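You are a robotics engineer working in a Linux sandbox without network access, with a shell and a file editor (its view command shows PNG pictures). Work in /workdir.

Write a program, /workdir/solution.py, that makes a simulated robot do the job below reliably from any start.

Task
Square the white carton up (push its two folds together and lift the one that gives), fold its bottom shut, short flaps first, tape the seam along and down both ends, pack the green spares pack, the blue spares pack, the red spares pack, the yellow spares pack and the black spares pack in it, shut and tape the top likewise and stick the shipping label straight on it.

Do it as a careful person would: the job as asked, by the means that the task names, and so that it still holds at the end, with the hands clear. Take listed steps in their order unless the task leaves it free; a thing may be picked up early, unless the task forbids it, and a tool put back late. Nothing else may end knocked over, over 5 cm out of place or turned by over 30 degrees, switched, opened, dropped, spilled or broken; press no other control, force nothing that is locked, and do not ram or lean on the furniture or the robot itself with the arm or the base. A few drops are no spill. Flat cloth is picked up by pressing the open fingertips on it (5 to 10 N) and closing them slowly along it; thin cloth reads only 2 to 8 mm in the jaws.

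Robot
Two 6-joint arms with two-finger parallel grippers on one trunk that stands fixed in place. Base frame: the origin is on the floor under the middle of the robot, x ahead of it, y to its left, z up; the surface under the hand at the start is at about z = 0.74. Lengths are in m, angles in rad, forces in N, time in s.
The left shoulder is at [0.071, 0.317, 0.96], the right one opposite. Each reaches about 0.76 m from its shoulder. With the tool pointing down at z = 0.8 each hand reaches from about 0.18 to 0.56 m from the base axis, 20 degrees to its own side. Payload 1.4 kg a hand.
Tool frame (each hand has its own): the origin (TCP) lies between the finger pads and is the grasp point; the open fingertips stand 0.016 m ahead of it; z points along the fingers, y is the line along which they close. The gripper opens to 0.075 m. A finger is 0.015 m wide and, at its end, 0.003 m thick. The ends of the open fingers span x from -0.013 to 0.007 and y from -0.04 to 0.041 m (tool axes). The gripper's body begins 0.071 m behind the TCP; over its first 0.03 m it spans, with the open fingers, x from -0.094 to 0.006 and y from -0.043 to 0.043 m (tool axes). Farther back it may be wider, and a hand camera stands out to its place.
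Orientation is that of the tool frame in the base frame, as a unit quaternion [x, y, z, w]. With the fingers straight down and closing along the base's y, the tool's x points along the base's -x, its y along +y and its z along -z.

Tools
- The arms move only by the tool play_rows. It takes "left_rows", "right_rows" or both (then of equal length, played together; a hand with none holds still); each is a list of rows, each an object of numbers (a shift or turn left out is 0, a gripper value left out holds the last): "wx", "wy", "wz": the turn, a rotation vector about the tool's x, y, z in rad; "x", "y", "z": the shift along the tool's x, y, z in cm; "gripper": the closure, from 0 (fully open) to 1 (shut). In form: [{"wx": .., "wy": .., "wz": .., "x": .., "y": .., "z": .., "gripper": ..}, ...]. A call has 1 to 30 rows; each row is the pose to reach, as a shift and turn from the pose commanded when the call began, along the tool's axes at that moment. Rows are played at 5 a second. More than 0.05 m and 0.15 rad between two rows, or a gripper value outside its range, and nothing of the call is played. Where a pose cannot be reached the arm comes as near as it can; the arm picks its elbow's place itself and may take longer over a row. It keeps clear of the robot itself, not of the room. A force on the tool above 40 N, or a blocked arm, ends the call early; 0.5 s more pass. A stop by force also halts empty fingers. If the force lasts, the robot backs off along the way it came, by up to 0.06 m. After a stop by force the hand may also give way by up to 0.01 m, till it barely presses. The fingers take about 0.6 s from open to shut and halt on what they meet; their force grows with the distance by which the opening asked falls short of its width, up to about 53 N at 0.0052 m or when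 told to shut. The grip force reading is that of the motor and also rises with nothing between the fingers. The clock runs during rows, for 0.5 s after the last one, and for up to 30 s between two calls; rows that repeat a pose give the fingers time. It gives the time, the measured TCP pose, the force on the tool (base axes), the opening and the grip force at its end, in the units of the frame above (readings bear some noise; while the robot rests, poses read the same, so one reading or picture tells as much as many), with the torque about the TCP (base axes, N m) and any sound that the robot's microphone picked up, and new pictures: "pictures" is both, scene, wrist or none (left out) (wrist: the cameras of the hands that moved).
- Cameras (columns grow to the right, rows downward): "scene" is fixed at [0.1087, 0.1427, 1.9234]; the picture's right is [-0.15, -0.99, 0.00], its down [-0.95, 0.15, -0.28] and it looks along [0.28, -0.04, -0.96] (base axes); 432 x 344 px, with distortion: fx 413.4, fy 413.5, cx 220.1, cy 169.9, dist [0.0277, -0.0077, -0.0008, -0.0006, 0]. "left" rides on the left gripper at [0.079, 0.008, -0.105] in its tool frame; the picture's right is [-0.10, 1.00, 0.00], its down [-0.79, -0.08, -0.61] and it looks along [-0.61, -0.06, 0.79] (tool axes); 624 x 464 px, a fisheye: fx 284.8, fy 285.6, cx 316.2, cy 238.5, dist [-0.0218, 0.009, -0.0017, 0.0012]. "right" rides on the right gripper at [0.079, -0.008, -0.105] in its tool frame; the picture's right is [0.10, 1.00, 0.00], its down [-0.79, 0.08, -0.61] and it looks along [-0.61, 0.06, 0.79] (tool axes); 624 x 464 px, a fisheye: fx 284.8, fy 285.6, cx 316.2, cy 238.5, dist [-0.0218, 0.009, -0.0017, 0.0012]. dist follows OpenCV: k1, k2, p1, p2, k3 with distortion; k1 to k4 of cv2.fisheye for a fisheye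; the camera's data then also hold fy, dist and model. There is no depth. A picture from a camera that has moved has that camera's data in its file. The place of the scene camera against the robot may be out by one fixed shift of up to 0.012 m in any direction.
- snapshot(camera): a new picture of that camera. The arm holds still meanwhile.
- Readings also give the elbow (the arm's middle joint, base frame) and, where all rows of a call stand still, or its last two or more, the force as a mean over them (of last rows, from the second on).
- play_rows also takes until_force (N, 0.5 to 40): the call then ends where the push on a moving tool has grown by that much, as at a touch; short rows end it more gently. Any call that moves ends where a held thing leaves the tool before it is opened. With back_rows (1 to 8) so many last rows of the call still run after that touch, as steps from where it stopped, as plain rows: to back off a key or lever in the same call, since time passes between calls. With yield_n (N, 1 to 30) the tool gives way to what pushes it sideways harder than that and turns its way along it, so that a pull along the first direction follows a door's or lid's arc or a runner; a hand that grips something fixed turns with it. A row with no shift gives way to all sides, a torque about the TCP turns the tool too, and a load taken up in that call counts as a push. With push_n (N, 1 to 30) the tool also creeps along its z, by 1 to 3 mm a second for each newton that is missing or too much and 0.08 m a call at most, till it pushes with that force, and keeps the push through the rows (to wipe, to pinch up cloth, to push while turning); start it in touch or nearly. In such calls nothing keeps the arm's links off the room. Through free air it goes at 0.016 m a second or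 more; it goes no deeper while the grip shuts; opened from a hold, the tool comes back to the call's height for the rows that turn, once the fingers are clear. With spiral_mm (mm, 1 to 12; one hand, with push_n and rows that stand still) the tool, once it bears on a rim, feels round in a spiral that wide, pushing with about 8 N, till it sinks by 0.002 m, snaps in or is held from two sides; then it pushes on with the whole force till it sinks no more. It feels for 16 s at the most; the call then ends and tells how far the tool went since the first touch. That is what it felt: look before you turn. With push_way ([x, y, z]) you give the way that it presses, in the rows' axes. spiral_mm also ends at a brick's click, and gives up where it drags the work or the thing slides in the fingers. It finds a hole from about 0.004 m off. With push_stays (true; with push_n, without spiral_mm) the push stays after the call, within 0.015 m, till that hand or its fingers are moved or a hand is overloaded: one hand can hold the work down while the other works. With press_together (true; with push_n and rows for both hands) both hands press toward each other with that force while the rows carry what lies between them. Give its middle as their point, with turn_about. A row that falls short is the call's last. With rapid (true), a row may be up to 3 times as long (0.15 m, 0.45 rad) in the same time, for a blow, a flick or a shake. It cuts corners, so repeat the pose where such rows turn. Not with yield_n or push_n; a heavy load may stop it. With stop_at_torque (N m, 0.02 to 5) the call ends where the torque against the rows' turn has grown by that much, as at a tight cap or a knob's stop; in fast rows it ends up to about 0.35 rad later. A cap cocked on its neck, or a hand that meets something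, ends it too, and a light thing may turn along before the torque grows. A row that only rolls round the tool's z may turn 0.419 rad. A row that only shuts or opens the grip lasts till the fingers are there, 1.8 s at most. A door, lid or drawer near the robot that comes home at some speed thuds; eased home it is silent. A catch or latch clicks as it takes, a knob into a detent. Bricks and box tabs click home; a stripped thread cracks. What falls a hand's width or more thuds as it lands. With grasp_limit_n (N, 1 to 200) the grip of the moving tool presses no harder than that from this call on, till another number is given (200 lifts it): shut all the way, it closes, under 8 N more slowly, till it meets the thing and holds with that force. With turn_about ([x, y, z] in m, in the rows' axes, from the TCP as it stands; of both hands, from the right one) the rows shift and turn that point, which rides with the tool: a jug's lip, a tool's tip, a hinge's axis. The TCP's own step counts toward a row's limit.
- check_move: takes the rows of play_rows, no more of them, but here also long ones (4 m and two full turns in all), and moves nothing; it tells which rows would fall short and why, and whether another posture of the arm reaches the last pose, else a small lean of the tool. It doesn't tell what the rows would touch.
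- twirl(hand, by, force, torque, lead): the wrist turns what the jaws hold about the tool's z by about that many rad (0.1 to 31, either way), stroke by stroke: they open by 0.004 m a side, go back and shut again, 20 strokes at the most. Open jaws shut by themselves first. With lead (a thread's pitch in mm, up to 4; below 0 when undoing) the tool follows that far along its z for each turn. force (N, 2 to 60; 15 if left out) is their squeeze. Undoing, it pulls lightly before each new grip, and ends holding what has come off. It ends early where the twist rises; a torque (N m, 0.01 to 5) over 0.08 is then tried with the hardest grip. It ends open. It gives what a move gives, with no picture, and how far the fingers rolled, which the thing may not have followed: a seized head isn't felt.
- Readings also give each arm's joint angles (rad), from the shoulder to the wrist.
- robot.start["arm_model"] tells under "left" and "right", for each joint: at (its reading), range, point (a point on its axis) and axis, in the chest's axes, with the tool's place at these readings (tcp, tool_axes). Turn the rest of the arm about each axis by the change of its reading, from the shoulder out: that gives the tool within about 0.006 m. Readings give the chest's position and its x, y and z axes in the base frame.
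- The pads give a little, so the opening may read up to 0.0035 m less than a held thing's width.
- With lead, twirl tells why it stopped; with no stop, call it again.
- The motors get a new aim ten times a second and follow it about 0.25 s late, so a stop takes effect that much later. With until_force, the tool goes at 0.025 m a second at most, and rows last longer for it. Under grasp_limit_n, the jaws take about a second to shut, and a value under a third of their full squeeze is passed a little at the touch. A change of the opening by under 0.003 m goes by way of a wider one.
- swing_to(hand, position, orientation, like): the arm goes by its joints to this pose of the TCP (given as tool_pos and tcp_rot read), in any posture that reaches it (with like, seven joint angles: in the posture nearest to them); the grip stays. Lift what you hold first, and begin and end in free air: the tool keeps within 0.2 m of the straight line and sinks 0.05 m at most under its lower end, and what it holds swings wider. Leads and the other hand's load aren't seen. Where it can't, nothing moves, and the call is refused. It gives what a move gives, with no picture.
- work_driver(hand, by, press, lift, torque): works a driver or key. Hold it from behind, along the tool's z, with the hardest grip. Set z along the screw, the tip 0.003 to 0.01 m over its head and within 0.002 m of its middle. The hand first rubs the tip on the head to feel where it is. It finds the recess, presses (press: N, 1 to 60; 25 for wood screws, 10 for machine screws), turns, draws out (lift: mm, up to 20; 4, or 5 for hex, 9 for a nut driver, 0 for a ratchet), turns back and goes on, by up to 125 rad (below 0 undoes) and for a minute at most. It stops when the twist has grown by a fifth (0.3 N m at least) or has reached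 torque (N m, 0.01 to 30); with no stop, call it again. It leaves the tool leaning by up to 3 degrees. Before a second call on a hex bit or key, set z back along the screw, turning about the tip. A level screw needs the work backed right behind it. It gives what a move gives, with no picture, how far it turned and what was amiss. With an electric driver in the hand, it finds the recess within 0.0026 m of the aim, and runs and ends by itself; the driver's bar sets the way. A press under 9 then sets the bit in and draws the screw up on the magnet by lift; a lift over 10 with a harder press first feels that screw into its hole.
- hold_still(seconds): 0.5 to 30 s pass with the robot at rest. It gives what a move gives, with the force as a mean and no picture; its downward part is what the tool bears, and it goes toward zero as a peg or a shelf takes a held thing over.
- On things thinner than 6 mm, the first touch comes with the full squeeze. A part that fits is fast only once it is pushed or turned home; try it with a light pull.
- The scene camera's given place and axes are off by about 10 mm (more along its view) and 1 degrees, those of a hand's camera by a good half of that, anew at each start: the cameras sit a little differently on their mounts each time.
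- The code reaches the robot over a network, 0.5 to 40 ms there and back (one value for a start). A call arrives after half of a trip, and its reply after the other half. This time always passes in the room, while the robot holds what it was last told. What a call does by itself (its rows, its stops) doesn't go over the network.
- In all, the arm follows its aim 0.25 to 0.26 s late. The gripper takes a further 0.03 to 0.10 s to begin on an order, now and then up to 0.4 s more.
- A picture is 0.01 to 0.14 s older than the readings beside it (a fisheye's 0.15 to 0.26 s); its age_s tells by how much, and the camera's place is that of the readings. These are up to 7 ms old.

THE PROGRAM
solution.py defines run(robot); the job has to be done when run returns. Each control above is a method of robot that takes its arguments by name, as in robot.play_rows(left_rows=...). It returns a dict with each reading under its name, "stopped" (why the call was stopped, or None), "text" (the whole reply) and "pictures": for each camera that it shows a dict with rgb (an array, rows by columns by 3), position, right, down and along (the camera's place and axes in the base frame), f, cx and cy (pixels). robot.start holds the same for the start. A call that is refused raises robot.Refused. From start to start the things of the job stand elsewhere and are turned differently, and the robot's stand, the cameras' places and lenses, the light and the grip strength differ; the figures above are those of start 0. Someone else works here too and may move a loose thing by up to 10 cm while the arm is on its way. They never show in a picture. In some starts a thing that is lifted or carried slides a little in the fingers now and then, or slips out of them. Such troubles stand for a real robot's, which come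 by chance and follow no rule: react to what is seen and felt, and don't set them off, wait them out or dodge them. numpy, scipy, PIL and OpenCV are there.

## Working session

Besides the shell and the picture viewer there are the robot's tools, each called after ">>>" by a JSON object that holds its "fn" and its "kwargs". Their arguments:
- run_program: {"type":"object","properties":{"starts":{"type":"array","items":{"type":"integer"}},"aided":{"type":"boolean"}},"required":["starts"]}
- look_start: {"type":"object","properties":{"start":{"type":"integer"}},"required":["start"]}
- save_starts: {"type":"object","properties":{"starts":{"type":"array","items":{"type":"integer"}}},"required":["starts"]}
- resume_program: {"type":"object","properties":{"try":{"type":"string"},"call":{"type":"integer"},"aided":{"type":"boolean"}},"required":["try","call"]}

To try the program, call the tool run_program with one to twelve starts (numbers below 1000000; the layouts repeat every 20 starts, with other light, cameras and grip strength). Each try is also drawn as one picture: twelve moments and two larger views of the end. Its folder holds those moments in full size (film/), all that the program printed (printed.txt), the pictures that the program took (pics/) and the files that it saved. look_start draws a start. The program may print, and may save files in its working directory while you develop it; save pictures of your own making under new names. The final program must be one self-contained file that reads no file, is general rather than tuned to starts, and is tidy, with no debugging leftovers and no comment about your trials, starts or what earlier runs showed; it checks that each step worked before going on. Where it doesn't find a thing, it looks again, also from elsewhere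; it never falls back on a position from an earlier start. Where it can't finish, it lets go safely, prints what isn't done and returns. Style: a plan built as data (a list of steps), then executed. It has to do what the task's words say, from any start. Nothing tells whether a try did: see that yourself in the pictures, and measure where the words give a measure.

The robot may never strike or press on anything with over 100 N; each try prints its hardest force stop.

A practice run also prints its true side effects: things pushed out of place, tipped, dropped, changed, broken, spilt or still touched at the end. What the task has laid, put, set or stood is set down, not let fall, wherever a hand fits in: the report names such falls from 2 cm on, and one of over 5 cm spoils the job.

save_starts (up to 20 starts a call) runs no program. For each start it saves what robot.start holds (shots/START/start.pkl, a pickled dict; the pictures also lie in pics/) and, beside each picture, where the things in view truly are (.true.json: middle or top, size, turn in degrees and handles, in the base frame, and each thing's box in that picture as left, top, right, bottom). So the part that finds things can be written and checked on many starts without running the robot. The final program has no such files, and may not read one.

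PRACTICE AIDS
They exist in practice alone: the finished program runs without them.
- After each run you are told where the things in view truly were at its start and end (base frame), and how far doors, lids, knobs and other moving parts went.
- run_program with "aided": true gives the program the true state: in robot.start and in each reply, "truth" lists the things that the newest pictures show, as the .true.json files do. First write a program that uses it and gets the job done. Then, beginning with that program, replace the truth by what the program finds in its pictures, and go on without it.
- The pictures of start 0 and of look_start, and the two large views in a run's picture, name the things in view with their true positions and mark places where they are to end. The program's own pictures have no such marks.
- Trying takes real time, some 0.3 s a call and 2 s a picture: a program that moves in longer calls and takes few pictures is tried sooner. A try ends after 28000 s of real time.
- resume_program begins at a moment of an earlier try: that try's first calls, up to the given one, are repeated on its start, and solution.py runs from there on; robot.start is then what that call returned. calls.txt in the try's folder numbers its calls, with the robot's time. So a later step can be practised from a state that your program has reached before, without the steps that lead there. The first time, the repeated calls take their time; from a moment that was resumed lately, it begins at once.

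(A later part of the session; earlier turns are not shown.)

>>> {"fn": "run_program", "kwargs": {"starts": [7], "aided": true}}

```text
start 7: the program ran to its end; ended at 13 s after 27 calls; force stops 0; side effects: none; picture: runs/003_start7/film.png
truly, at the start (base frame, m): spares pack middle [0.524, 0.335, 0.76], turned -82.0 degrees; white carton inside top [0.404, 0.14, 0.828], turned -88.0 degrees; spares pack middle [0.687, 0.169, 0.756], turned -109.0 degrees; spares pack middle [0.721, 0.377, 0.753], turned -85.0 degrees; spares pack middle [0.418, 0.417, 0.755], turned 96.0 degrees; spares pack middle [0.531, 0.447, 0.752], turned -174.0 degrees; shipping label middle [0.538, -0.437, 0.815], turned -89.0 degrees; white carton back bottom flap middle [0.36, -0.031, 0.752], turned to 0.0 degrees (shut 90.0, open 0.0); white carton back wall middle [0.454, -0.028, 0.752], turned to 178.0 degrees (shut 90.0, open 0.0); white carton front bottom flap middle [0.355, 0.139, 0.742], turned to 0.0 degrees (shut 90.0, open 0.0); white carton left bottom flap middle [0.358, 0.174, 0.749], turned to 0.0 degrees (shut 90.0, open 0.0); white carton left wall middle [0.448, 0.177, 0.749], turned to 2.0 degrees (shut 90.0, open 0.0); white carton back top flap middle [0.548, -0.025, 0.752], turned to 0.0 degrees (shut 90.0, open 0.0); white carton front top flap middle [0.543, 0.145, 0.742], turned to 0.0 degrees (shut 90.0, open 0.0); white carton left top flap middle [0.538, 0.18, 0.749], turned to 0.0 degrees (shut 90.0, open 0.0); red tape gun middle [0.513, -0.256, 0.769], turned 2.0 degrees
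truly, at the end (base frame, m): spares pack middle [0.524, 0.335, 0.76], turned -82.0 degrees; white carton inside top [0.404, 0.14, 0.828], turned -88.0 degrees; spares pack middle [0.687, 0.169, 0.756], turned -109.0 degrees; spares pack middle [0.721, 0.377, 0.753], turned -85.0 degrees; spares pack middle [0.418, 0.417, 0.755], turned 96.0 degrees; spares pack middle [0.531, 0.447, 0.752], turned -174.0 degrees; shipping label middle [0.538, -0.437, 0.815], turned -89.0 degrees; label feeder middle [0.564, -0.437, 0.777], turned -89.0 degrees; red tape gun middle [0.513, -0.256, 0.769], turned 2.0 degrees; white carton left bottom flap middle [0.358, 0.174, 0.749], turned to 0.0 degrees (shut 90.0, open 0.0)
truly, parts that move: white carton back bottom flap turns from 90 (shut) to 0 (open) degrees: 0 at the start, 0 to 0 on the way, 0 at the end; white carton back wall turns from 90 (shut) to 0 (open) degrees: 178 at the start, 178 to 178 on the way, 178 at the end; white carton front bottom flap turns from 90 (shut) to 0 (open) degrees: 0 at the start, 0 to 0 on the way, 0 at the end; white carton left bottom flap turns from 90 (shut) to 0 (open) degrees: 0 at the start, 0 to 0 on the way, 0 at the end; white carton left wall turns from 90 (shut) to 0 (open) degrees: 2 at the start, 2 to 2 on the way, 2 at the end; white carton back top flap turns from 90 (shut) to 0 (open) degrees: 0 at the start, 0 to 0 on the way, 0 at the end; white carton front top flap turns from 90 (shut) to 0 (open) degrees: 0 at the start, 0 to 0 on the way, 0 at the end; white carton left top flap turns from 90 (shut) to 0 (open) degrees: 0 at the start, 0 to 0 on the way, 0 at the end
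ctures']) clock: 11.9
left_tool_pos: [0.1954, 0.5222, 0.9809]
left_tcp_rot: [-0.004, 1.0, 0.004, 0.002]
left_contact_force: [-1.0, -0.1, 0.3]
left_torque: [-0.01, -0.02, 0.03]
left_gripper_width: 0.075
left_finger_force: 0.0
left_joint angles: [-0.892, 0.045, 0.0, 1.775, 1.314, 1.573, -0.883]
left_elbow: [0.0802, 0.325, 1.224]
right_tool_pos: [0.3871, -0.4365, 0.7752]
right_tcp_rot: [0.01, 0.98, 0.004, 0.2]
right_contact_force: [3.3, -0.7, -1.4]
right_torque: [-0.03, 0.07, -0.04]
right_gripper_width: 0.075
right_finger_force: 0.0
right_joint angles: [-0.429, 0.442, 0.0, 2.187, 0.143, 1.403, -0.377]
right_elbow: [0.1811, -0.3549, 1.1989]
chest position: [0.0, 0.0, 0.96]
chest axes: [[1.0, 0.0, 0.0], [0.0, 1.0, 0.0], [0.0, 0.0, 1.0]]
snap right 0.8008322715759277 dict_keys(['stopped', 'text', 'taken', 'truth', 'pictures']) taken
right [0.35, -0.5, 1.0] 0.7787985801696777 dict_keys(['stopped', 'text', 'clock', 'left_tool_pos', 'left_tcp_rot', 'left_contact_force', 'left_torque', 'left_gripper_width', 'left_finger_force', 'left_joint angles', 'left_elbow', 'right_tool_pos', 'right_tcp_rot', 'right_contact_force', 'right_torque', 'right_gripper_width', 'right_finger_force', 'right_joint angles', 'right_elbow', 'chest position', 'chest axes', 'truth', 'pictures']) clock: 13.3
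left_tool_pos: [0.1954, 0.5222, 0.9809]
left_tcp_rot: [-0.004, 1.0, 0.004, 0.002]
left_contact_force: [0.3, -0.8, 0.5]
left_torque: [0.02, 0.02, -0.01]
left_gripper_width: 0.075
left_finger_force: 0.1
left_joint angles: [-0.892, 0.045, 0.0, 1.775, 1.314, 1.573, -0.883]
left_elbow: [0.0802, 0.325, 1.224]
right_tool_pos: [0.3594, -0.503, 0.9983]
right_tcp_rot: [0.004, 1.0, -0.006, 0.023]
right_contact_force: [-3.6, 2.3, -1.1]
right_torque: [0.0, -0.07, -0.02]
right_gripper_width: 0.075
right_finger_force: 0.1
right_joint angles: [-0.541, 0.471, 0.0, 1.159, 1.466, 1.557, -0.531]
right_elbow: [0.1799, -0.3718, 1.195]
chest position: [0.0, 0.0, 0.96]
chest axes: [[1.0, 0.0, 0.0], [0.0, 1.0, 0.0], [0.0, 0.0, 1.0]]
refused left [0.45, 0.3, 1.0] it found no way there; nothing moved
refused left [0.66, 0.1, 0.95] it found no way there; nothing moved
snap left 0.7366125583648682 dict_keys(['stopped', 'text', 'taken', 'truth', 'pictures']) taken
refused left [0.72, 0.1, 0.9] it found no way there; nothing moved
snap left 0.6869010925292969 dict_keys(['stopped', 'text', 'taken', 'truth', 'pictures']) taken
snap scene 0.2973644733428955 dict_keys(['stopped', 'text', 'taken', 'truth', 'pictures']) taken
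```

```bash
cd /workdir; ls runs/003_start7 runs/003_start7/*/; cat runs/003_start7/calls.txt | cut -c1-200; grep -v -E "^(left_|right_(c|to[r]|g|f|e)|chest|\{'name)" runs/003_start7/printed.txt | cut -c1-700 | sed 's/dict_keys([^)]*)//' | head -70
```

```text
runs/003_start7:
calls.txt
film
film.png
pics
printed.txt
solution.py

runs/003_start7/film/:
00_0s.png
01_0s.png
02_2s.png
03_2s.png
04_3s.png
05_3s.png
06_9s.png
07_9s.png
08_13s.png
09_13s.png
10_13s.png
11_13s.png

runs/003_start7/pics/:
000_left.json
000_left.png
000_right.json
000_right.png
000_scene.json
000_scene.png
002_scene.json
002_scene.png
004_right.json
004_right.png
004_scene.json
004_scene.png
006_right.json
006_right.png
008_right.json
008_right.png
010_right.json
010_right.png
012_right.json
012_right.png
014_right.json
014_right.png
019_right.json
019_right.png
021_right.json
021_right.png
025_left.json
025_left.png
027_left.json
027_left.png
028_scene.json
028_scene.png
1 1.7 s swing_to
2 1.7 s snapshot
3 1.7 s check_move
4 2.6 s play_rows
5 3.8 s swing_to
6 3.8 s snapshot
7 3.9 s snapshot
8 4.8 s swing_to
9 4.8 s snapshot
10 6.2 s swing_to
11 6.2 s snapshot
12 7.2 s swing_to
13 7.2 s snapshot
14 8.5 s swing_to
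15 9.6 s swing_to
16 10.8 s swing_to
17 10.8 s snapshot
18 11.9 s swing_to
19 11.9 s snapshot
20 13.3 s swing_to
21 13.3 s snapshot
22 13.3 s snapshot
23 13.4 s snapshot
/workdir/runs/003_start7 ['Refused', 'start']

right [0.3, -0.5, 1.0] 0.8129935264587402  clock: 1.7
right_tool_pos: [0.3014, -0.5004, 0.9981]
right_tcp_rot: [0.014, 1.0, -0.004, 0.0]
right_joint angles: [-0.611, 0.298, 0.0, 1.41, 1.429, 1.58, -0.583]
snap scene 0.49652814865112305  taken
{'stopped': None, 'text': 'right hand would fall short: row 2 (row 2: joint 4 at its end (1 is at the shoulder); short by 0.48 m and 0.0 rad; no clear posture reaches the last pose from here)', 'right hand would fall short': 'row 2 (row 2: joint 4 at its end (1 is at the shoulder); short by 0.48 m and 0.0 rad; no clear posture reaches the last pose from here)', 'truth': [{'name': 'spares pack', 'centre': [0.524, 0.335, 0.76], 'size': [0.09, 0.052, 0.04], 'yaw': -82.0, 'tilt': 0, 'foot_top_z': [0.74, 0.78]}, {'name': 'white carton inside', 'top': [0.404, 0.14, 0.828], 'size': [0.228, 0.158], 'yaw': -88.0}, {'name': 'spares pack', 'centre': [0.687, 0.169, 0.756], 'size': [0.085, 0.05, 0.032], 
clock: 2.6
right_tool_pos: [0.3009, -0.5018, 1.0199]
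right_tcp_rot: [0.004, 1.0, -0.007, 0.003]
right_joint angles: [-0.613, 0.302, 0.0, 1.316, 1.51, 1.58, -0.607]
right joints allow a turn about the tool's z of: [2.793, -1.396]
right [0.5, -0.26, 0.9] 0.621945858001709  clock: 3.8
right_tool_pos: [0.4997, -0.2611, 0.9032]
right_tcp_rot: [-0.019, 1.0, 0.003, 0.001]
right_joint angles: [0.082, 0.946, 0.0, 0.747, 1.445, 1.566, 0.044]
snap right 0.8551712036132812  taken
refused right [0.55, -0.26, 0.85] it found no way there; nothing moved
snap right 0.6789464950561523  taken
right [0.42, -0.26, 0.85] 0.5816981792449951  clock: 4.8
right_tool_pos: [0.4177, -0.2624, 0.8496]
right_tcp_rot: [-0.006, 0.988, -0.004, -0.152]
right_joint angles: [0.089, 0.908, 0.0, 1.133, 1.408, 1.555, 0.075]
snap right 0.7866184711456299  taken
right [0.45, -0.16, 0.9] 0.7221102714538574  clock: 6.2
right_tool_pos: [0.445, -0.1579, 0.8985]
right_tcp_rot: [0.679, 0.721, -0.106, 0.091]
right_joint angles: [0.358, 0.625, 0.0, 1.306, 1.325, 1.829, 1.883]
snap right 0.8014500141143799  taken
right [0.5, -0.12, 0.82] 0.5140962600708008  clock: 7.2
right_tool_pos: [0.497, -0.1209, 0.8217]
right_tcp_rot: [0.695, 0.704, -0.104, 0.1]
right_joint angles: [0.398, 0.96, 0.0, 1.028, 1.274, 1.836, 1.972]
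snap right 0.7311000823974609  taken
right [0.45, -0.16, 0.95] 0.693972110748291  clock: 8.5
right_tool_pos: [0.4533, -0.1588, 0.9471]
right_tcp_rot: [0.028, 1.0, -0.006, 0.006]
right_joint angles: [0.312, 0.794, 0.0, 0.846, 1.494, 1.587, 0.368]
right [0.45, -0.42, 0.95] 0.6970560550689697  clock: 9.6
right_tool_pos: [0.4503, -0.4194, 0.9476]
right_tcp_rot: [0.018, 1.0, -0.002, -0.004]
right_joint angles: [-0.269, 0.764, 0.0, 0.899, 1.484, 1.576, -0.234]
right [0.4, -0.44, 0.84] 0.578099250793457  clock: 10.8
right_tool_pos: [0.3928, -0.4374, 0.8404]
right_tcp_rot: [0.006, 1.0, 0.005, -0.019]
right_joint angles: [-0.349, 0.635, 0.0, 1.557, 0.99, 1.576, -0.337]
snap right 0.8026449680328369  taken
right [0.4, -0.44, 0.78] 0.5671629905700684  clock: 11.9
right_tool_pos: [0.3871, -0.4365, 0.7752]
right_tcp_rot: [0.01, 0.98, 0.004, 0.2]
right_joint angles: [-0.429, 0.442, 0.0, 2.187, 0.143, 1.403, -0.377]
snap right 0.8008322715759277  taken
right [0.35, -0.5, 1.0] 0.7787985801696777  clock: 13.3
right_tool_pos: [0.3594, -0.503, 0.9983]
right_tcp_rot: [0.004, 1.0, -0.006, 0.023]
right_joint angles: [-0.541, 0.471, 0.0, 1.159, 1.466, 1.557, -0.531]
refused left [0.45, 0.3, 1.0] it found no way there; nothing moved
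refused left [0.66, 0.1, 0.95] it found no way there; nothing moved
snap left 0.7366125583648682  taken
refused left [0.72, 0.1, 0.9] it found no way there; nothing moved
snap left 0.6869010925292969  taken
snap scene 0.2973644733428955  taken
```

View /workdir/runs/003_start7/film.png

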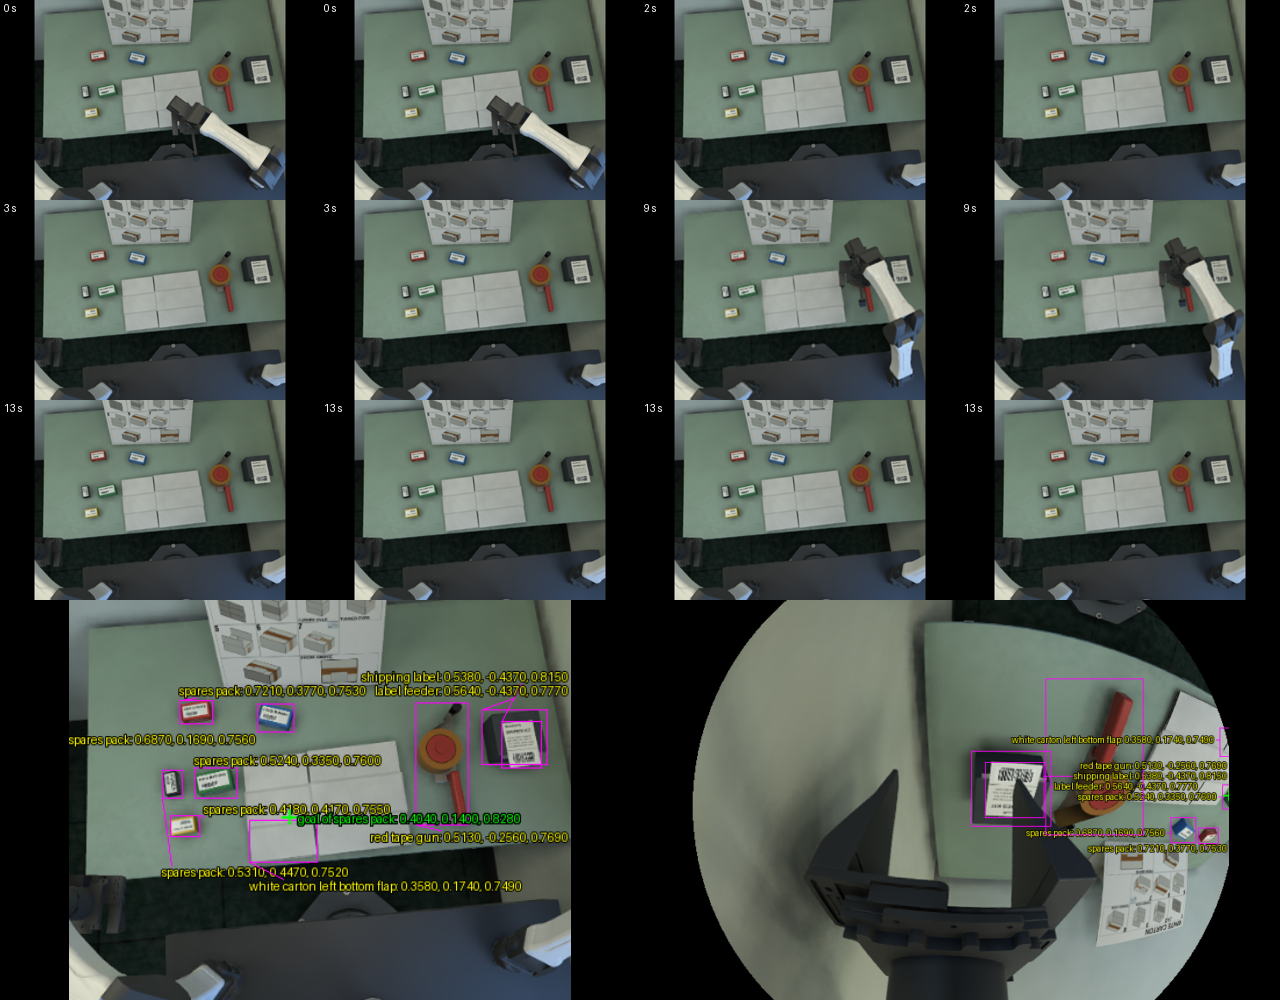

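```bash
cd /workdir; cat > w/m.py <<'E'
#!/usr/bin/env python3
"""montage: m.py out cols scale files..."""
import sys,cv2,numpy as np,os
out,cols,sc=sys.argv[1],int(sys.argv[2]),float(sys.argv[3])
ims=[]
for f in sys.argv[4:]:
    im=cv2.imread(f)
    if im is None: continue
    W=int(624*sc);H=int(464*sc)
    s=min(W/im.shape[1],H/im.shape[0])
    im=cv2.resize(im,None,fx=s,fy=s,interpolation=cv2.INTER_CUBIC if s>1 else cv2.INTER_AREA)
    c=np.zeros((H,W,3),np.uint8); c[:im.shape[0],:im.shape[1]]=im[:H,:W]
    cv2.putText(c,os.path.basename(f)[:-4],(3,14),0,.5,(0,255,255),1)
    ims.append(c)
while len(ims)%cols: ims.append(ims[0]*0)
cv2.imwrite(out,np.vstack([np.hstack(ims[i:i+cols]) for i in range(0,len(ims),cols)]))
E
chmod +x w/m.py; p=runs/003_start7/pics; w/m.py w/a.png 2 1.4 $p/006_right.png $p/010_right.png $p/012_right.png $p/014_right.png $p/019_right.png $p/021_right.png
```

```text
(no output)
```

View /workdir/w/a.png

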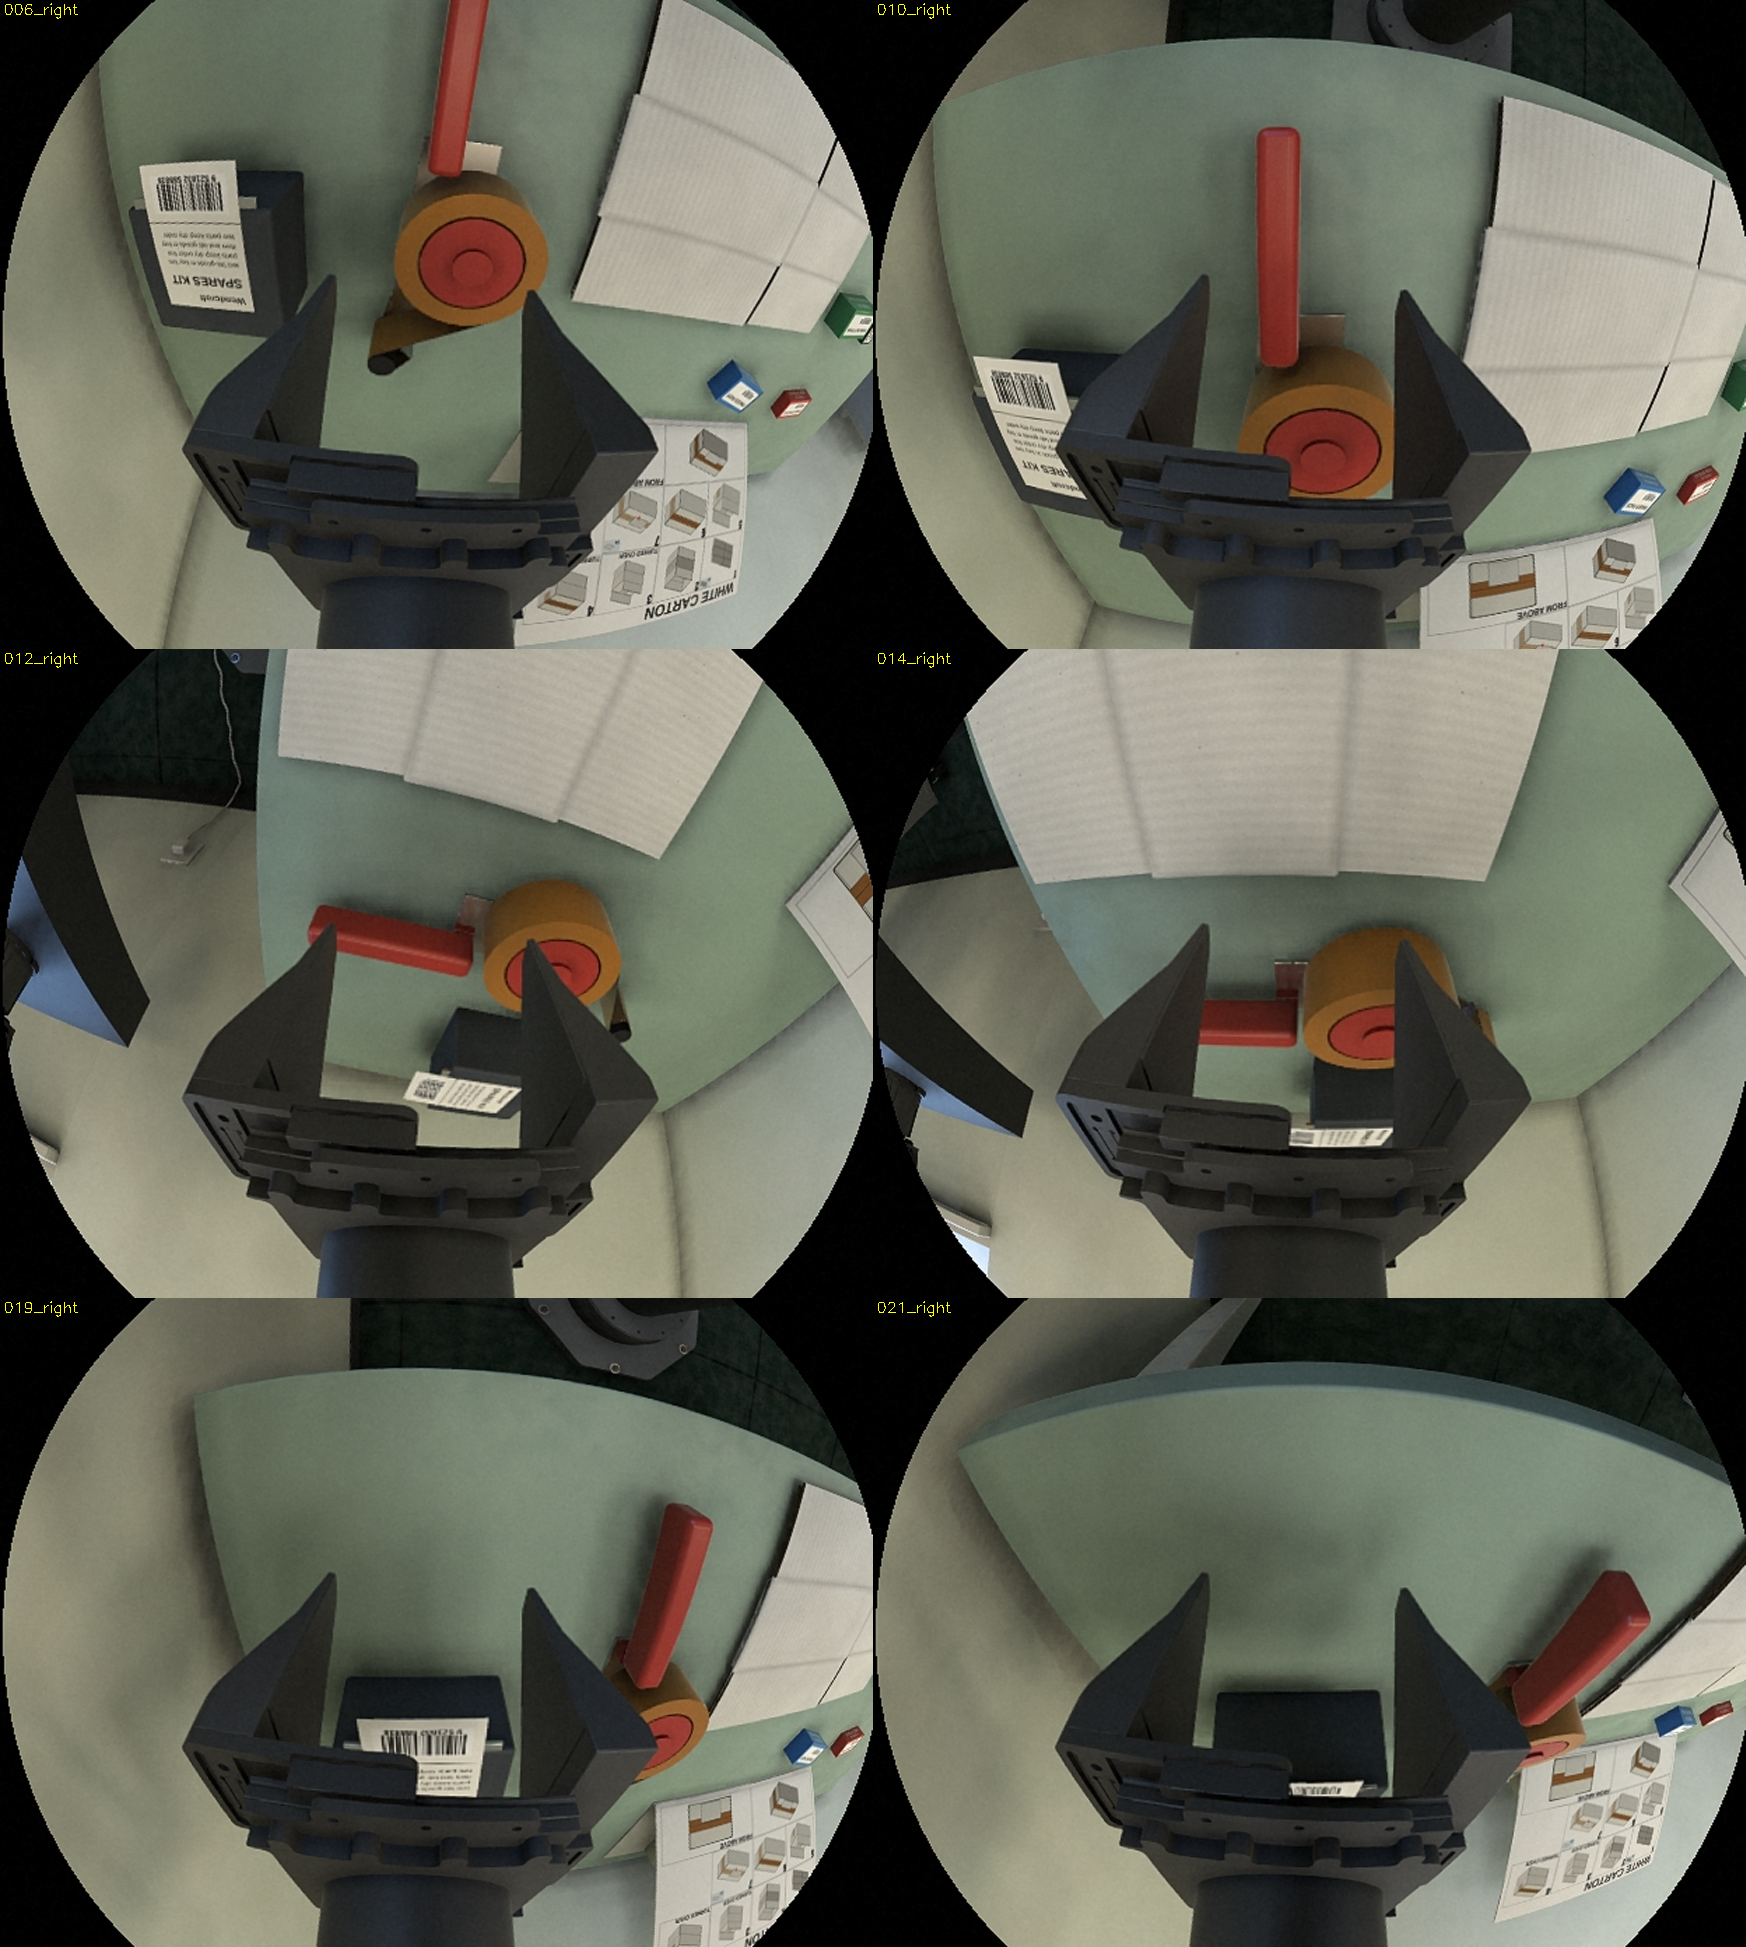

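```bash
cd /workdir; mkdir -p src; cat > src/a_base.py <<'E'
import numpy as np
import cv2
from scipy.spatial.transform import Rotation as Rot

UP = np.array([0.0, 0.0, 1.0])
TABLE = 0.74
SIDE = {"left": 1.0, "right": -1.0}
UPPER, FORE, FORE_BEND, WRIST, HAND, CRANK = 0.264, 0.2522, 0.2401, 0.074, 0.1663, 0.044
Q_LOW = np.array([-2.5, -1.53, 0.27, -1.53, -1.53, -2.05])
Q_HIGH = np.array([2.5, 2.05, 3.05, 1.53, 1.53, 2.05])
rad = np.radians


def unit(v):
    v = np.asarray(v, float)
    return v / np.linalg.norm(v)


def rot(axis, angle):
    return cv2.Rodrigues(unit(axis) * float(angle))[0]


def rx(a):
    c, s = np.cos(a), np.sin(a)
    return np.array([[1, 0, 0], [0, c, -s], [0, s, c]])


def ry(a):
    c, s = np.cos(a), np.sin(a)
    return np.array([[c, 0, s], [0, 1, 0], [-s, 0, c]])


def rz(a):
    c, s = np.cos(a), np.sin(a)
    return np.array([[c, -s, 0], [s, c, 0], [0, 0, 1]])


def rotvec(R):
    return Rot.from_matrix(R).as_rotvec()


def wrap(a, period=2 * np.pi):
    return (a + period / 2) % period - period / 2


def axes(z, x=None, y=None):
    """Tool axes from the way the fingers point and a rough x or y."""
    z = unit(z)
    if x is None:
        x = np.cross(y, z)
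    x = unit(np.asarray(x, float) - z * np.dot(x, z))
    return np.c_[x, np.cross(z, x), z]


def arm_base(hand):
    return np.array([0.06, 0.3 * SIDE[hand], 0.96])


def arm_points(hand, q):
    """Shoulder, elbow, two wrist points and TCP, and the tool's axes."""
    turn = rz(q[0])
    shoulder = arm_base(hand) + turn[:, 0] * 0.02
    elbow = shoulder + turn @ ry(q[1])[:, 2] * UPPER
    wrist = elbow + turn @ ry(q[1] + q[2] - FORE_BEND)[:, 2] * FORE
    R = turn @ ry(q[1] + q[2] + q[3])
    knuckle = wrist + R[:, 2] * WRIST
    R = R @ rx(q[4]) @ rz(q[5])
    return np.array([shoulder, elbow, wrist, knuckle, knuckle + R @ [CRANK, 0, HAND]]), R


def joints_for(hand, p, R):
    """Joint angles for a tool pose, and their least margin to a limit (below 0: out of reach)."""
    w = p - R @ [CRANK, 0, HAND] - arm_base(hand)
    yaw = np.arctan2(w[1], w[0])
    M = rz(-yaw) @ R
    pitch = np.arctan2(M[0, 2], M[2, 2]) % (2 * np.pi)
    if pitch > 1.75 * np.pi:
        pitch -= 2 * np.pi
    lean = -np.arcsin(np.clip(M[1, 2], -1, 1))
    roll = np.arctan2(M[1, 0], M[1, 1])
    r = np.hypot(w[0], w[1]) - 0.02 - WRIST * np.sin(pitch)
    h = w[2] - WRIST * np.cos(pitch)
    c = (r * r + h * h - UPPER ** 2 - FORE ** 2) / (2 * UPPER * FORE)
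    bend = np.arccos(np.clip(c, -1, 1))
    lift = np.arctan2(r, h) - np.arctan2(FORE * np.sin(bend), UPPER + FORE * np.cos(bend))
    q = np.array([yaw, lift, bend + FORE_BEND, pitch - lift - bend - FORE_BEND, lean, roll])
    return q, min(np.min(q - Q_LOW), np.min(Q_HIGH - q)) - max(c - 1, 0) * 3


def read_joints(hand, reply):
    a = np.array(reply[hand + "_joint angles"])
    s = -SIDE[hand]
    return np.array([s * a[0], a[1], a[3], a[4], s * (a[5] - np.pi / 2), s * a[6]])
E
python3 - <<'E'
import sys; sys.path.insert(0,'/workdir/src')
from a_base import *
import pickle
for i in range(0,20,3):
  s=pickle.load(open(f'/workdir/shots/{i}/start.pkl','rb'))
  for h in SIDE:
    q=read_joints(h,s); P,R=arm_points(h,q)
    Rm=Rot.from_quat(s[h+'_tcp_rot']).as_matrix()
    c=s['pictures'][h]
    print(h,(P[-1]-s[h+'_tool_pos']).round(4),rotvec(R.T@Rm).round(3),(joints_for(h,P[-1],R)[0]-q).round(4).max(), (Rm.T@(c['position']-s[h+'_tool_pos'])).round(4),(Rm.T@c['along']).round(3),c['f'],c['cx'],c['cy'])
E
```

```text
left [-0.0007 -0.0001 -0.0003] [-0.001 -0.002  0.001] 0.0 [ 0.0792  0.0067 -0.1045] [-0.609 -0.06   0.79 ] 284.8 316.2 238.5
right [ 0.0002 -0.0002 -0.0001] [-0.001  0.002  0.001] 0.0 [ 0.0792 -0.0073 -0.1055] [-0.611  0.059  0.79 ] 284.8 316.2 238.5
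left [0.0001 0.     0.0001] [-0.001  0.002  0.001] 0.0 [ 0.0788  0.0065 -0.1043] [-0.609 -0.06   0.791] 284.8 316.2 238.5
right [ 0.     -0.0001  0.0001] [-0.     0.001 -0.   ] 0.0 [ 0.0792 -0.0072 -0.1058] [-0.61  0.06  0.79] 284.8 316.2 238.5
left [ 0. -0.  0.] [-0.  0.  0.] 0.0 [ 0.0781  0.0077 -0.1046] [-0.608 -0.059  0.792] 284.8 316.2 238.5
right [ 0.0005 -0.0002 -0.0004] [-0.    -0.     0.001] 0.0 [ 0.0791 -0.0076 -0.1056] [-0.608  0.063  0.791] 284.8 316.2 238.5
left [ 0.0002 -0.0001  0.    ] [-0.001  0.001  0.002] 0.0 [ 0.0794  0.0065 -0.1033] [-0.609 -0.061  0.791] 284.8 316.2 238.5
right [-0.0002  0.0001  0.0003] [ 0.001 -0.     0.   ] 0.0 [ 0.0786 -0.0077 -0.1055] [-0.609  0.059  0.791] 284.8 316.2 238.5
left [-0.0002  0.0004  0.0003] [0.001 0.001 0.001] 0.0 [ 0.0801  0.0069 -0.1046] [-0.609 -0.059  0.791] 284.8 316.2 238.5
right [0.0002 0.0001 0.    ] [ 0.001  0.001 -0.001] -0.0 [ 0.0787 -0.0078 -0.1057] [-0.609  0.061  0.791] 284.8 316.2 238.5
left [0.     0.0003 0.0001] [-0.     0.001  0.   ] 0.0 [ 0.0802  0.0073 -0.1045] [-0.61  -0.061  0.79 ] 284.8 316.2 238.5
right [ 0.0002 -0.0001  0.0002] [-0.001  0.001 -0.001] -0.0 [ 0.0787 -0.0075 -0.1059] [-0.609  0.06   0.791] 284.8 316.2 238.5
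left [0.0003 0.0004 0.    ] [ 0.001 -0.001 -0.001] 0.0 [ 0.08    0.0087 -0.1045] [-0.607 -0.06   0.792] 284.8 316.2 238.5
right [-0.      0.0004 -0.0002] [0. 0. 0.] 0.0 [ 0.0789 -0.0083 -0.1057] [-0.608  0.061  0.791] 284.8 316.2 238.5
```

```bash
cd /workdir; cat > src/b_rig.py <<'E'
from a_base import *


class Rig:
    """The two arms, moved in the base frame; keeps track of the commanded poses."""

    def __init__(self, robot):
        self.robot = robot
        self.last = robot.start
        self.aim = {h: self.pose(h) for h in SIDE}

    def pose(self, hand):
        return np.array(self.last[hand + "_tool_pos"]), Rot.from_quat(self.last[hand + "_tcp_rot"]).as_matrix()

    def width(self, hand):
        return self.last[hand + "_gripper_width"]

    def force(self, hand):
        return np.array(self.last[hand + "_contact_force"])

    def note(self, reply):
        self.last = reply

    def swing(self, hand, p, R):
        self.note(self.robot.swing_to(hand=hand, position=[float(v) for v in p],
                                      orientation=[float(v) for v in Rot.from_matrix(R).as_quat()]))
        self.aim[hand] = self.pose(hand) if self.last["stopped"] else (np.array(p, float), R)

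    def play(self, paths, **options):
        """Play lists of (position, axes[, closure]), one entry a row; returns why it stopped, if it did."""
        n = max(len(path) for path in paths.values())
        paths = {h: list(path) + [path[-1]] * (n - len(path)) for h, path in paths.items()}
        for first in range(0, n, 30):
            rows = {}
            for hand, path in paths.items():
                p0, R0 = self.aim[hand]
                rows[hand + "_rows"] = []
                for p, R, *closure in path[first:first + 30]:
                    values = [*(100 * R0.T @ (p - p0)), *rotvec(R0.T @ R), *closure]
                    rows[hand + "_rows"].append(dict(zip(("x", "y", "z", "wx", "wy", "wz", "gripper"), map(float, values))))
            self.note(self.robot.play_rows(**rows, **options))
            for hand, path in paths.items():
                self.aim[hand] = self.pose(hand) if self.last["stopped"] else tuple(path[first:first + 30][-1][:2])
            if self.last["stopped"]:
                return self.last["stopped"]
        return None

    def line(self, start, poses, speed=0.15, spin=0.65):
        path = []
        p0, R0 = start
        for p, R in poses:
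            p = np.asarray(p, float)
            turn = rotvec(R0.T @ R)
            n = int(max(1, np.ceil(5 * np.linalg.norm(p - p0) / speed - 1e-6), np.ceil(5 * np.linalg.norm(turn) / spin - 1e-6)))
            path += [(p0 + (p - p0) * k / n, R0 @ cv2.Rodrigues(turn * k / n)[0]) for k in range(1, n + 1)]
            p0, R0 = p, R
        return path

    def arc(self, hand, start, pose):
        """A path that is straight in the joint angles."""
        q0, q1 = joints_for(hand, *start)[0], joints_for(hand, np.asarray(pose[0], float), pose[1])[0]
        for n in range(1, 200):
            path = [(P[-1], R) for P, R in (arm_points(hand, q0 + (q1 - q0) * k / n) for k in range(n + 1))]
            if all(np.linalg.norm(a[0] - b[0]) < 0.045 and np.trace(a[1].T @ b[1]) > 1 + 2 * np.cos(0.14)
                   for a, b in zip(path, path[1:])):
                break
        return self.line(start, path[1:], 0.24, 0.72)

    def move(self, hand, p, R=None, speed=0.15, **options):
        R = self.aim[hand][1] if R is None else R
        return self.play({hand: self.line(self.aim[hand], [(p, R)], speed)}, **options)

    def grip(self, hand, closure, **options):
        return self.play({hand: [(*self.aim[hand], closure)]}, **options)

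    def snap(self, camera):
        return self.robot.snapshot(camera=camera)["pictures"][camera]
E
cat > src/dev.py <<'E'
from b_rig import *
import time,pickle
np.set_printoptions(precision=3,suppress=True,linewidth=200)
class Spy:
    """wraps robot: logs and keeps truth"""
    def __init__(s,robot,verbose=True):
        s.r=robot; s.start=robot.start; s.Refused=robot.Refused; s.T={}; s.n=0; s.verbose=verbose; s.log=[]; s.upd(robot.start); s.t0=time.time()
    def upd(s,r):
        for t in r.get('truth',[]):
            n=t['name'].replace('white carton ','')
            if n=='spares pack': n={0.09:'green',0.085:'blue',0.075:'red',0.062:'yellow',0.06:'black'}.get(max(t['size']),n)
            t['n']=s.n; s.T[n]=t
    def __getattr__(s,name):
        def f(**kw):
            r=getattr(s.r,name)(**kw); s.n+=1; s.upd(r)
            s.log.append((s.n,name,kw,{k:v for k,v in r.items() if k not in('pictures','text')}))
            if r.get('stopped'): print(f'  #{s.n} STOP',r['stopped'])
            for k in r:
                if 'sound' in k or 'heard' in k or 'short' in k: print(f'  #{s.n}',k,r[k])
            return r
        return f
    def ang(s):
        o=''
        for n,t in sorted(s.T.items()):
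            if 'now' in t: o+=' '+''.join(w[0] for w in n.split())+f"={t['now']:.0f}"+('' if t['n']==s.n else '?')
        return o
    def show(s,*names):
        for n in names:
            t=s.T.get(n)
            if t: print('   ',n,{k:v for k,v in t.items() if k in('centre','top','yaw','tilt','pivot','axis','now')},'' if t['n']==s.n else 'STALE')
    def save(s): pickle.dump(s.log,open('log.pkl','wb'))
class DevRig(Rig):
    def st(s,tag='',hands=SIDE):
        for h in ([hands] if isinstance(hands,str) else hands):
            p,R=s.pose(h); a,A=s.aim[h]
            print(f'#{s.robot.n} t={s.last["clock"]} {tag} {h[0]} p',p,'err',((p-a)*1000).round(1),np.degrees(rotvec(R@A.T)).round(1),'F',s.force(h),'w',s.width(h),'m %.2f'%joints_for(h,a,A)[1])
    def go(s,h,p,R,**kw):
        q,m=joints_for(h,np.array(p,float),R)
        if m<0: print('UNREACH',h,p,q,m)
        return s.play({h:s.arc(h,s.aim[h],(p,R))},**kw)
DOWN=axes([0,0,-1],[-1,0,0])
E
cat > solution.py <<'E'
import sys; sys.path.insert(0,'/workdir/src')
from dev import *
def run(robot):
    S=Spy(robot); g=DevRig(S)
    g.swing('right',[0.3,-0.45,0.95],DOWN); g.swing('left',[0.3,0.45,0.95],DOWN)
    g.snap('scene'); print(S.T['red tape gun'])
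    # sheet
    g.go('left',[0.62,0.15,0.88],axes([.45,-.1,-1],[-1,0,0])); g.st('sheet','left'); g.snap('left')
    g.go('left',[0.35,0.3,0.95],DOWN)
    h=np.array(S.T['red tape gun']['handles'][0])
    g.go('right',h+[0.2,0.04,0.10],axes([.3,0.15,-1],[0,1,0])); g.snap('right')
    g.go('right',h+[0.2,-0.06,0.10],axes([.3,0,-1],[0,-1,0])); g.snap('right')
    g.go('right',h+[0,0,0.08],DOWN); g.st('above','right')
    g.move('right',h+[0.01,0,-0.003]); g.st('at','right')
    g.grip('right',1); g.st('grip','right'); g.snap('right')
    g.move('right',h+[0,0,0.15]); g.st('lift','right'); g.snap('right'); print(S.T['red tape gun'])
    g.move('right',[0.33,-0.15,0.92],rz(rad(90))@DOWN); g.st('turn','right'); g.snap('scene'); print(S.T['red tape gun'])
    # left looks at the head, about (0.33,0.08,0.92)
    def look(c,t,up):
        a=unit(np.array(t)-c); 
        C=axes(a,up); R=C@ry(rad(20))
        p=np.array(c)-R@[0.079,0.008,-0.105]
        g.go('left',p,R); g.st('look','left'); g.snap('left')
    look([0.33,0.28,0.95],[0.33,0.08,0.92],[0,0,-1])
    look([0.17,0.2,0.95],[0.33,0.06,0.92],[0,0,-1])
    g.go('left',[0.3,0.3,1.0],axes([1,-1,-.3],[0,0,-1]))
    g.go('right',[0.35,-0.05,1.05],axes([0.3,1,0],[0,0,1])@rz(rad(-90))); g.st('side','right'); g.snap('scene'); g.snap('left'); print(S.T['red tape gun'])
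    g.go('right',[0.35,-0.05,1.05],axes([0.3,1,0],[0,0,-1])); g.st('side','right'); g.snap('scene'); g.snap('left'); print(S.T['red tape gun'])
    S.save()
E
```

```text
(no output)
```

>>> {"fn": "run_program", "kwargs": {"starts": [19], "aided": true}}

```text
start 19: the program ran to its end; ended at 44 s after 29 calls; force stops 0; side effects: ship gun is still touched; picture: runs/004_start19/film.png
truly, at the start (base frame, m): white carton middle [0.4, 0.14, 0.742], turned -90.0 degrees; spares pack middle [0.382, 0.518, 0.76], turned -97.0 degrees; white carton inside top [0.355, 0.14, 0.828], turned -90.0 degrees; spares pack middle [0.264, 0.4, 0.756], turned -23.0 degrees; spares pack middle [0.488, 0.441, 0.753], turned -74.0 degrees; spares pack middle [0.598, 0.386, 0.755], turned 80.0 degrees; spares pack middle [0.48, 0.308, 0.752], turned 174.0 degrees; shipping label middle [0.505, -0.405, 0.815], turned -90.0 degrees; white carton back bottom flap middle [0.306, -0.03, 0.752], turned to 0.0 degrees (shut 90.0, open 0.0); white carton back wall middle [0.4, -0.03, 0.752], turned to 178.0 degrees (shut 90.0, open 0.0); white carton front bottom flap middle [0.306, 0.14, 0.742], turned to 0.0 degrees (shut 90.0, open 0.0); white carton left bottom flap middle [0.31, 0.175, 0.749], turned to 0.0 degrees (shut 90.0, open 0.0); white carton back top flap middle [0.494, -0.03, 0.752], turned to 0.0 degrees (shut 90.0, open 0.0); white carton left wall middle [0.4, 0.175, 0.749], turned to 2.0 degrees (shut 90.0, open 0.0); white carton front top flap middle [0.494, 0.14, 0.742], turned to 0.0 degrees (shut 90.0, open 0.0); white carton left top flap middle [0.49, 0.175, 0.749], turned to 0.0 degrees (shut 90.0, open 0.0)
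truly, at the end (base frame, m): white carton middle [0.4, 0.14, 0.742], turned -90.0 degrees; spares pack middle [0.382, 0.518, 0.76], turned -97.0 degrees; white carton inside top [0.355, 0.14, 0.828], turned -90.0 degrees; spares pack middle [0.264, 0.4, 0.756], turned -23.0 degrees; spares pack middle [0.488, 0.441, 0.753], turned -74.0 degrees; spares pack middle [0.598, 0.386, 0.755], turned 80.0 degrees; spares pack middle [0.48, 0.308, 0.752], turned 174.0 degrees; shipping label middle [0.505, -0.405, 0.815], turned -90.0 degrees; red tape gun middle [0.352, -0.051, 1.107], turned -12.0 degrees; white carton left bottom flap middle [0.31, 0.175, 0.749], turned to 0.0 degrees (shut 90.0, open 0.0); white carton back wall middle [0.4, -0.03, 0.752], turned to 178.0 degrees (shut 90.0, open 0.0); white carton back bottom flap middle [0.306, -0.03, 0.752], turned to 0.0 degrees (shut 90.0, open 0.0); white carton left wall middle [0.4, 0.175, 0.749], turned to 2.0 degrees (shut 90.0, open 0.0); white carton front bottom flap middle [0.306, 0.14, 0.742], turned to 0.0 degrees (shut 90.0, open 0.0); white carton back top flap middle [0.494, -0.03, 0.752], turned to 0.0 degrees (shut 90.0, open 0.0); white carton left top flap middle [0.49, 0.175, 0.749], turned to 0.0 degrees (shut 90.0, open 0.0)
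truly, parts that move: white carton back bottom flap turns from 90 (shut) to 0 (open) degrees: 0 at the start, 0 to 0 on the way, 0 at the end; white carton back wall turns from 90 (shut) to 0 (open) degrees: 178 at the start, 178 to 178 on the way, 178 at the end; white carton front bottom flap turns from 90 (shut) to 0 (open) degrees: 0 at the start, 0 to 0 on the way, 0 at the end; white carton left bottom flap turns from 90 (shut) to 0 (open) degrees: 0 at the start, 0 to 0 on the way, 0 at the end; white carton back top flap turns from 90 (shut) to 0 (open) degrees: 0 at the start, 0 to 0 on the way, 0 at the end; white carton left wall turns from 90 (shut) to 0 (open) degrees: 2 at the start, 2 to 2 on the way, 2 at the end; white carton front top flap turns from 90 (shut) to 0 (open) degrees: 0 at the start, 0 to 0 on the way, 0 at the end; white carton left top flap turns from 90 (shut) to 0 (open) degrees: 0 at the start, 0 to 0 on the way, 0 at the end
{'name': 'red tape gun', 'centre': [0.413, -0.256, 0.769], 'size': [0.307, 0.125, 0.058], 'yaw': 2.0, 'tilt': 0, 'foot_top_z': [0.74, 0.798], 'handles': [[0.321, -0.277, 0.769]], 'n': 3}
UNREACH left [0.62, 0.15, 0.88] [-0.245  1.267  0.24   1.203 -0.011 -0.264] -0.15466413740510118
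#4 t=5.8 sheet l p [0.619 0.15  0.883] err [ 3.5 -1.3  4.5] [-0.4 -1.3 -0.9] F [-2.9  0.5  1.1] w 0.075 m -0.03
#11 t=19.3 above r p [ 0.322 -0.278  0.848] err [ 0.7 -0.7 -0.6] [ 0.3 -0.2  1.8] F [ 3.  -0.1 -0.1] w 0.075 m 0.72
#12 t=20.4 at r p [ 0.326 -0.278  0.769] err [-5.5 -0.7  2.7] [0.2 1.  0.2] F [0.3 0.  1.3] w 0.075 m 0.91
#13 t=21.6 grip r p [ 0.329 -0.278  0.767] err [-1.9 -0.6  1.1] [0.3 0.1 0.2] F [-2.1  1.9  1.4] w 0.0217 m 0.91
#15 t=23.3 lift r p [ 0.321 -0.279  0.914] err [ 0.4 -1.5 -4.9] [0.2 0.1 0.2] F [ 0.2  0.1 -4.7] w 0.0217 m 0.45
{'name': 'red tape gun', 'centre': [0.403, -0.261, 0.915], 'size': [0.307, 0.125, 0.058], 'yaw': 1.0, 'tilt': 0, 'foot_top_z': [0.884, 0.945], 'handles': [[0.31, -0.28, 0.915]], 'n': 16}
#17 t=26.5 turn r p [ 0.328 -0.153  0.919] err [-1.8 -3.4 -1.3] [-0.7 -0.1 -1.5] F [-3.4 -2.  -4.5] w 0.0217 m 0.42
{'name': 'red tape gun', 'centre': [0.316, -0.081, 0.92], 'size': [0.307, 0.125, 0.058], 'yaw': 89.0, 'tilt': 3, 'foot_top_z': [0.887, 0.954], 'handles': [[0.332, -0.175, 0.918]], 'n': 18}
#19 t=29.9 look l p [0.32  0.153 0.967] err [-2.   3.1 -2.3] [1.5 1.7 1. ] F [3.  1.2 1.2] w 0.075 m 0.47
#21 t=32.7 look l p [0.258 0.109 0.966] err [-4.1  0.8 -4. ] [ 1.7  0.6 -2. ] F [2.3 0.2 1.4] w 0.075 m 0.36
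#24 t=41.0 side r p [ 0.353 -0.05   1.034] err [  3.    0.4 -15.6] [-2.   6.  -1.2] F [ 4.4  1.5 -5.3] w 0.0217 m 0.48
{'name': 'red tape gun', 'centre': [0.447, -0.081, 1.025], 'size': [0.307, 0.125, 0.058], 'yaw': -22.0, 'tilt': 83, 'foot_top_z': [0.938, 1.111], 'handles': [[0.358, -0.047, 1.021]], 'n': 26}
#27 t=44.0 side r p [ 0.347 -0.05   1.041] err [-3.1 -0.1 -8.9] [-0.5  3.7  0.2] F [ 1.1  0.8 -6.6] w 0.0217 m 0.51
{'name': 'red tape gun', 'centre': [0.352, -0.051, 1.107], 'size': [0.307, 0.125, 0.058], 'yaw': -12.0, 'tilt': 89, 'foot_top_z': [0.948, 1.267], 'handles': [[0.359, -0.054, 1.012]], 'n': 29}
```

```bash
cd /workdir; p=runs/004_start19/pics; w/m.py w/a.png 3 1.0 $(ls $p/*.png | tail -n +5 | head -12); ls $p/*.png | tr '\n' ' '
```

```text
runs/004_start19/pics/000_left.png runs/004_start19/pics/000_right.png runs/004_start19/pics/000_scene.png runs/004_start19/pics/003_scene.png runs/004_start19/pics/005_left.png runs/004_start19/pics/009_right.png runs/004_start19/pics/012_right.png runs/004_start19/pics/017_right.png runs/004_start19/pics/019_right.png runs/004_start19/pics/021_scene.png runs/004_start19/pics/023_left.png runs/004_start19/pics/026_left.png runs/004_start19/pics/030_scene.png runs/004_start19/pics/031_left.png runs/004_start19/pics/033_scene.png runs/004_start19/pics/034_left.png 
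```

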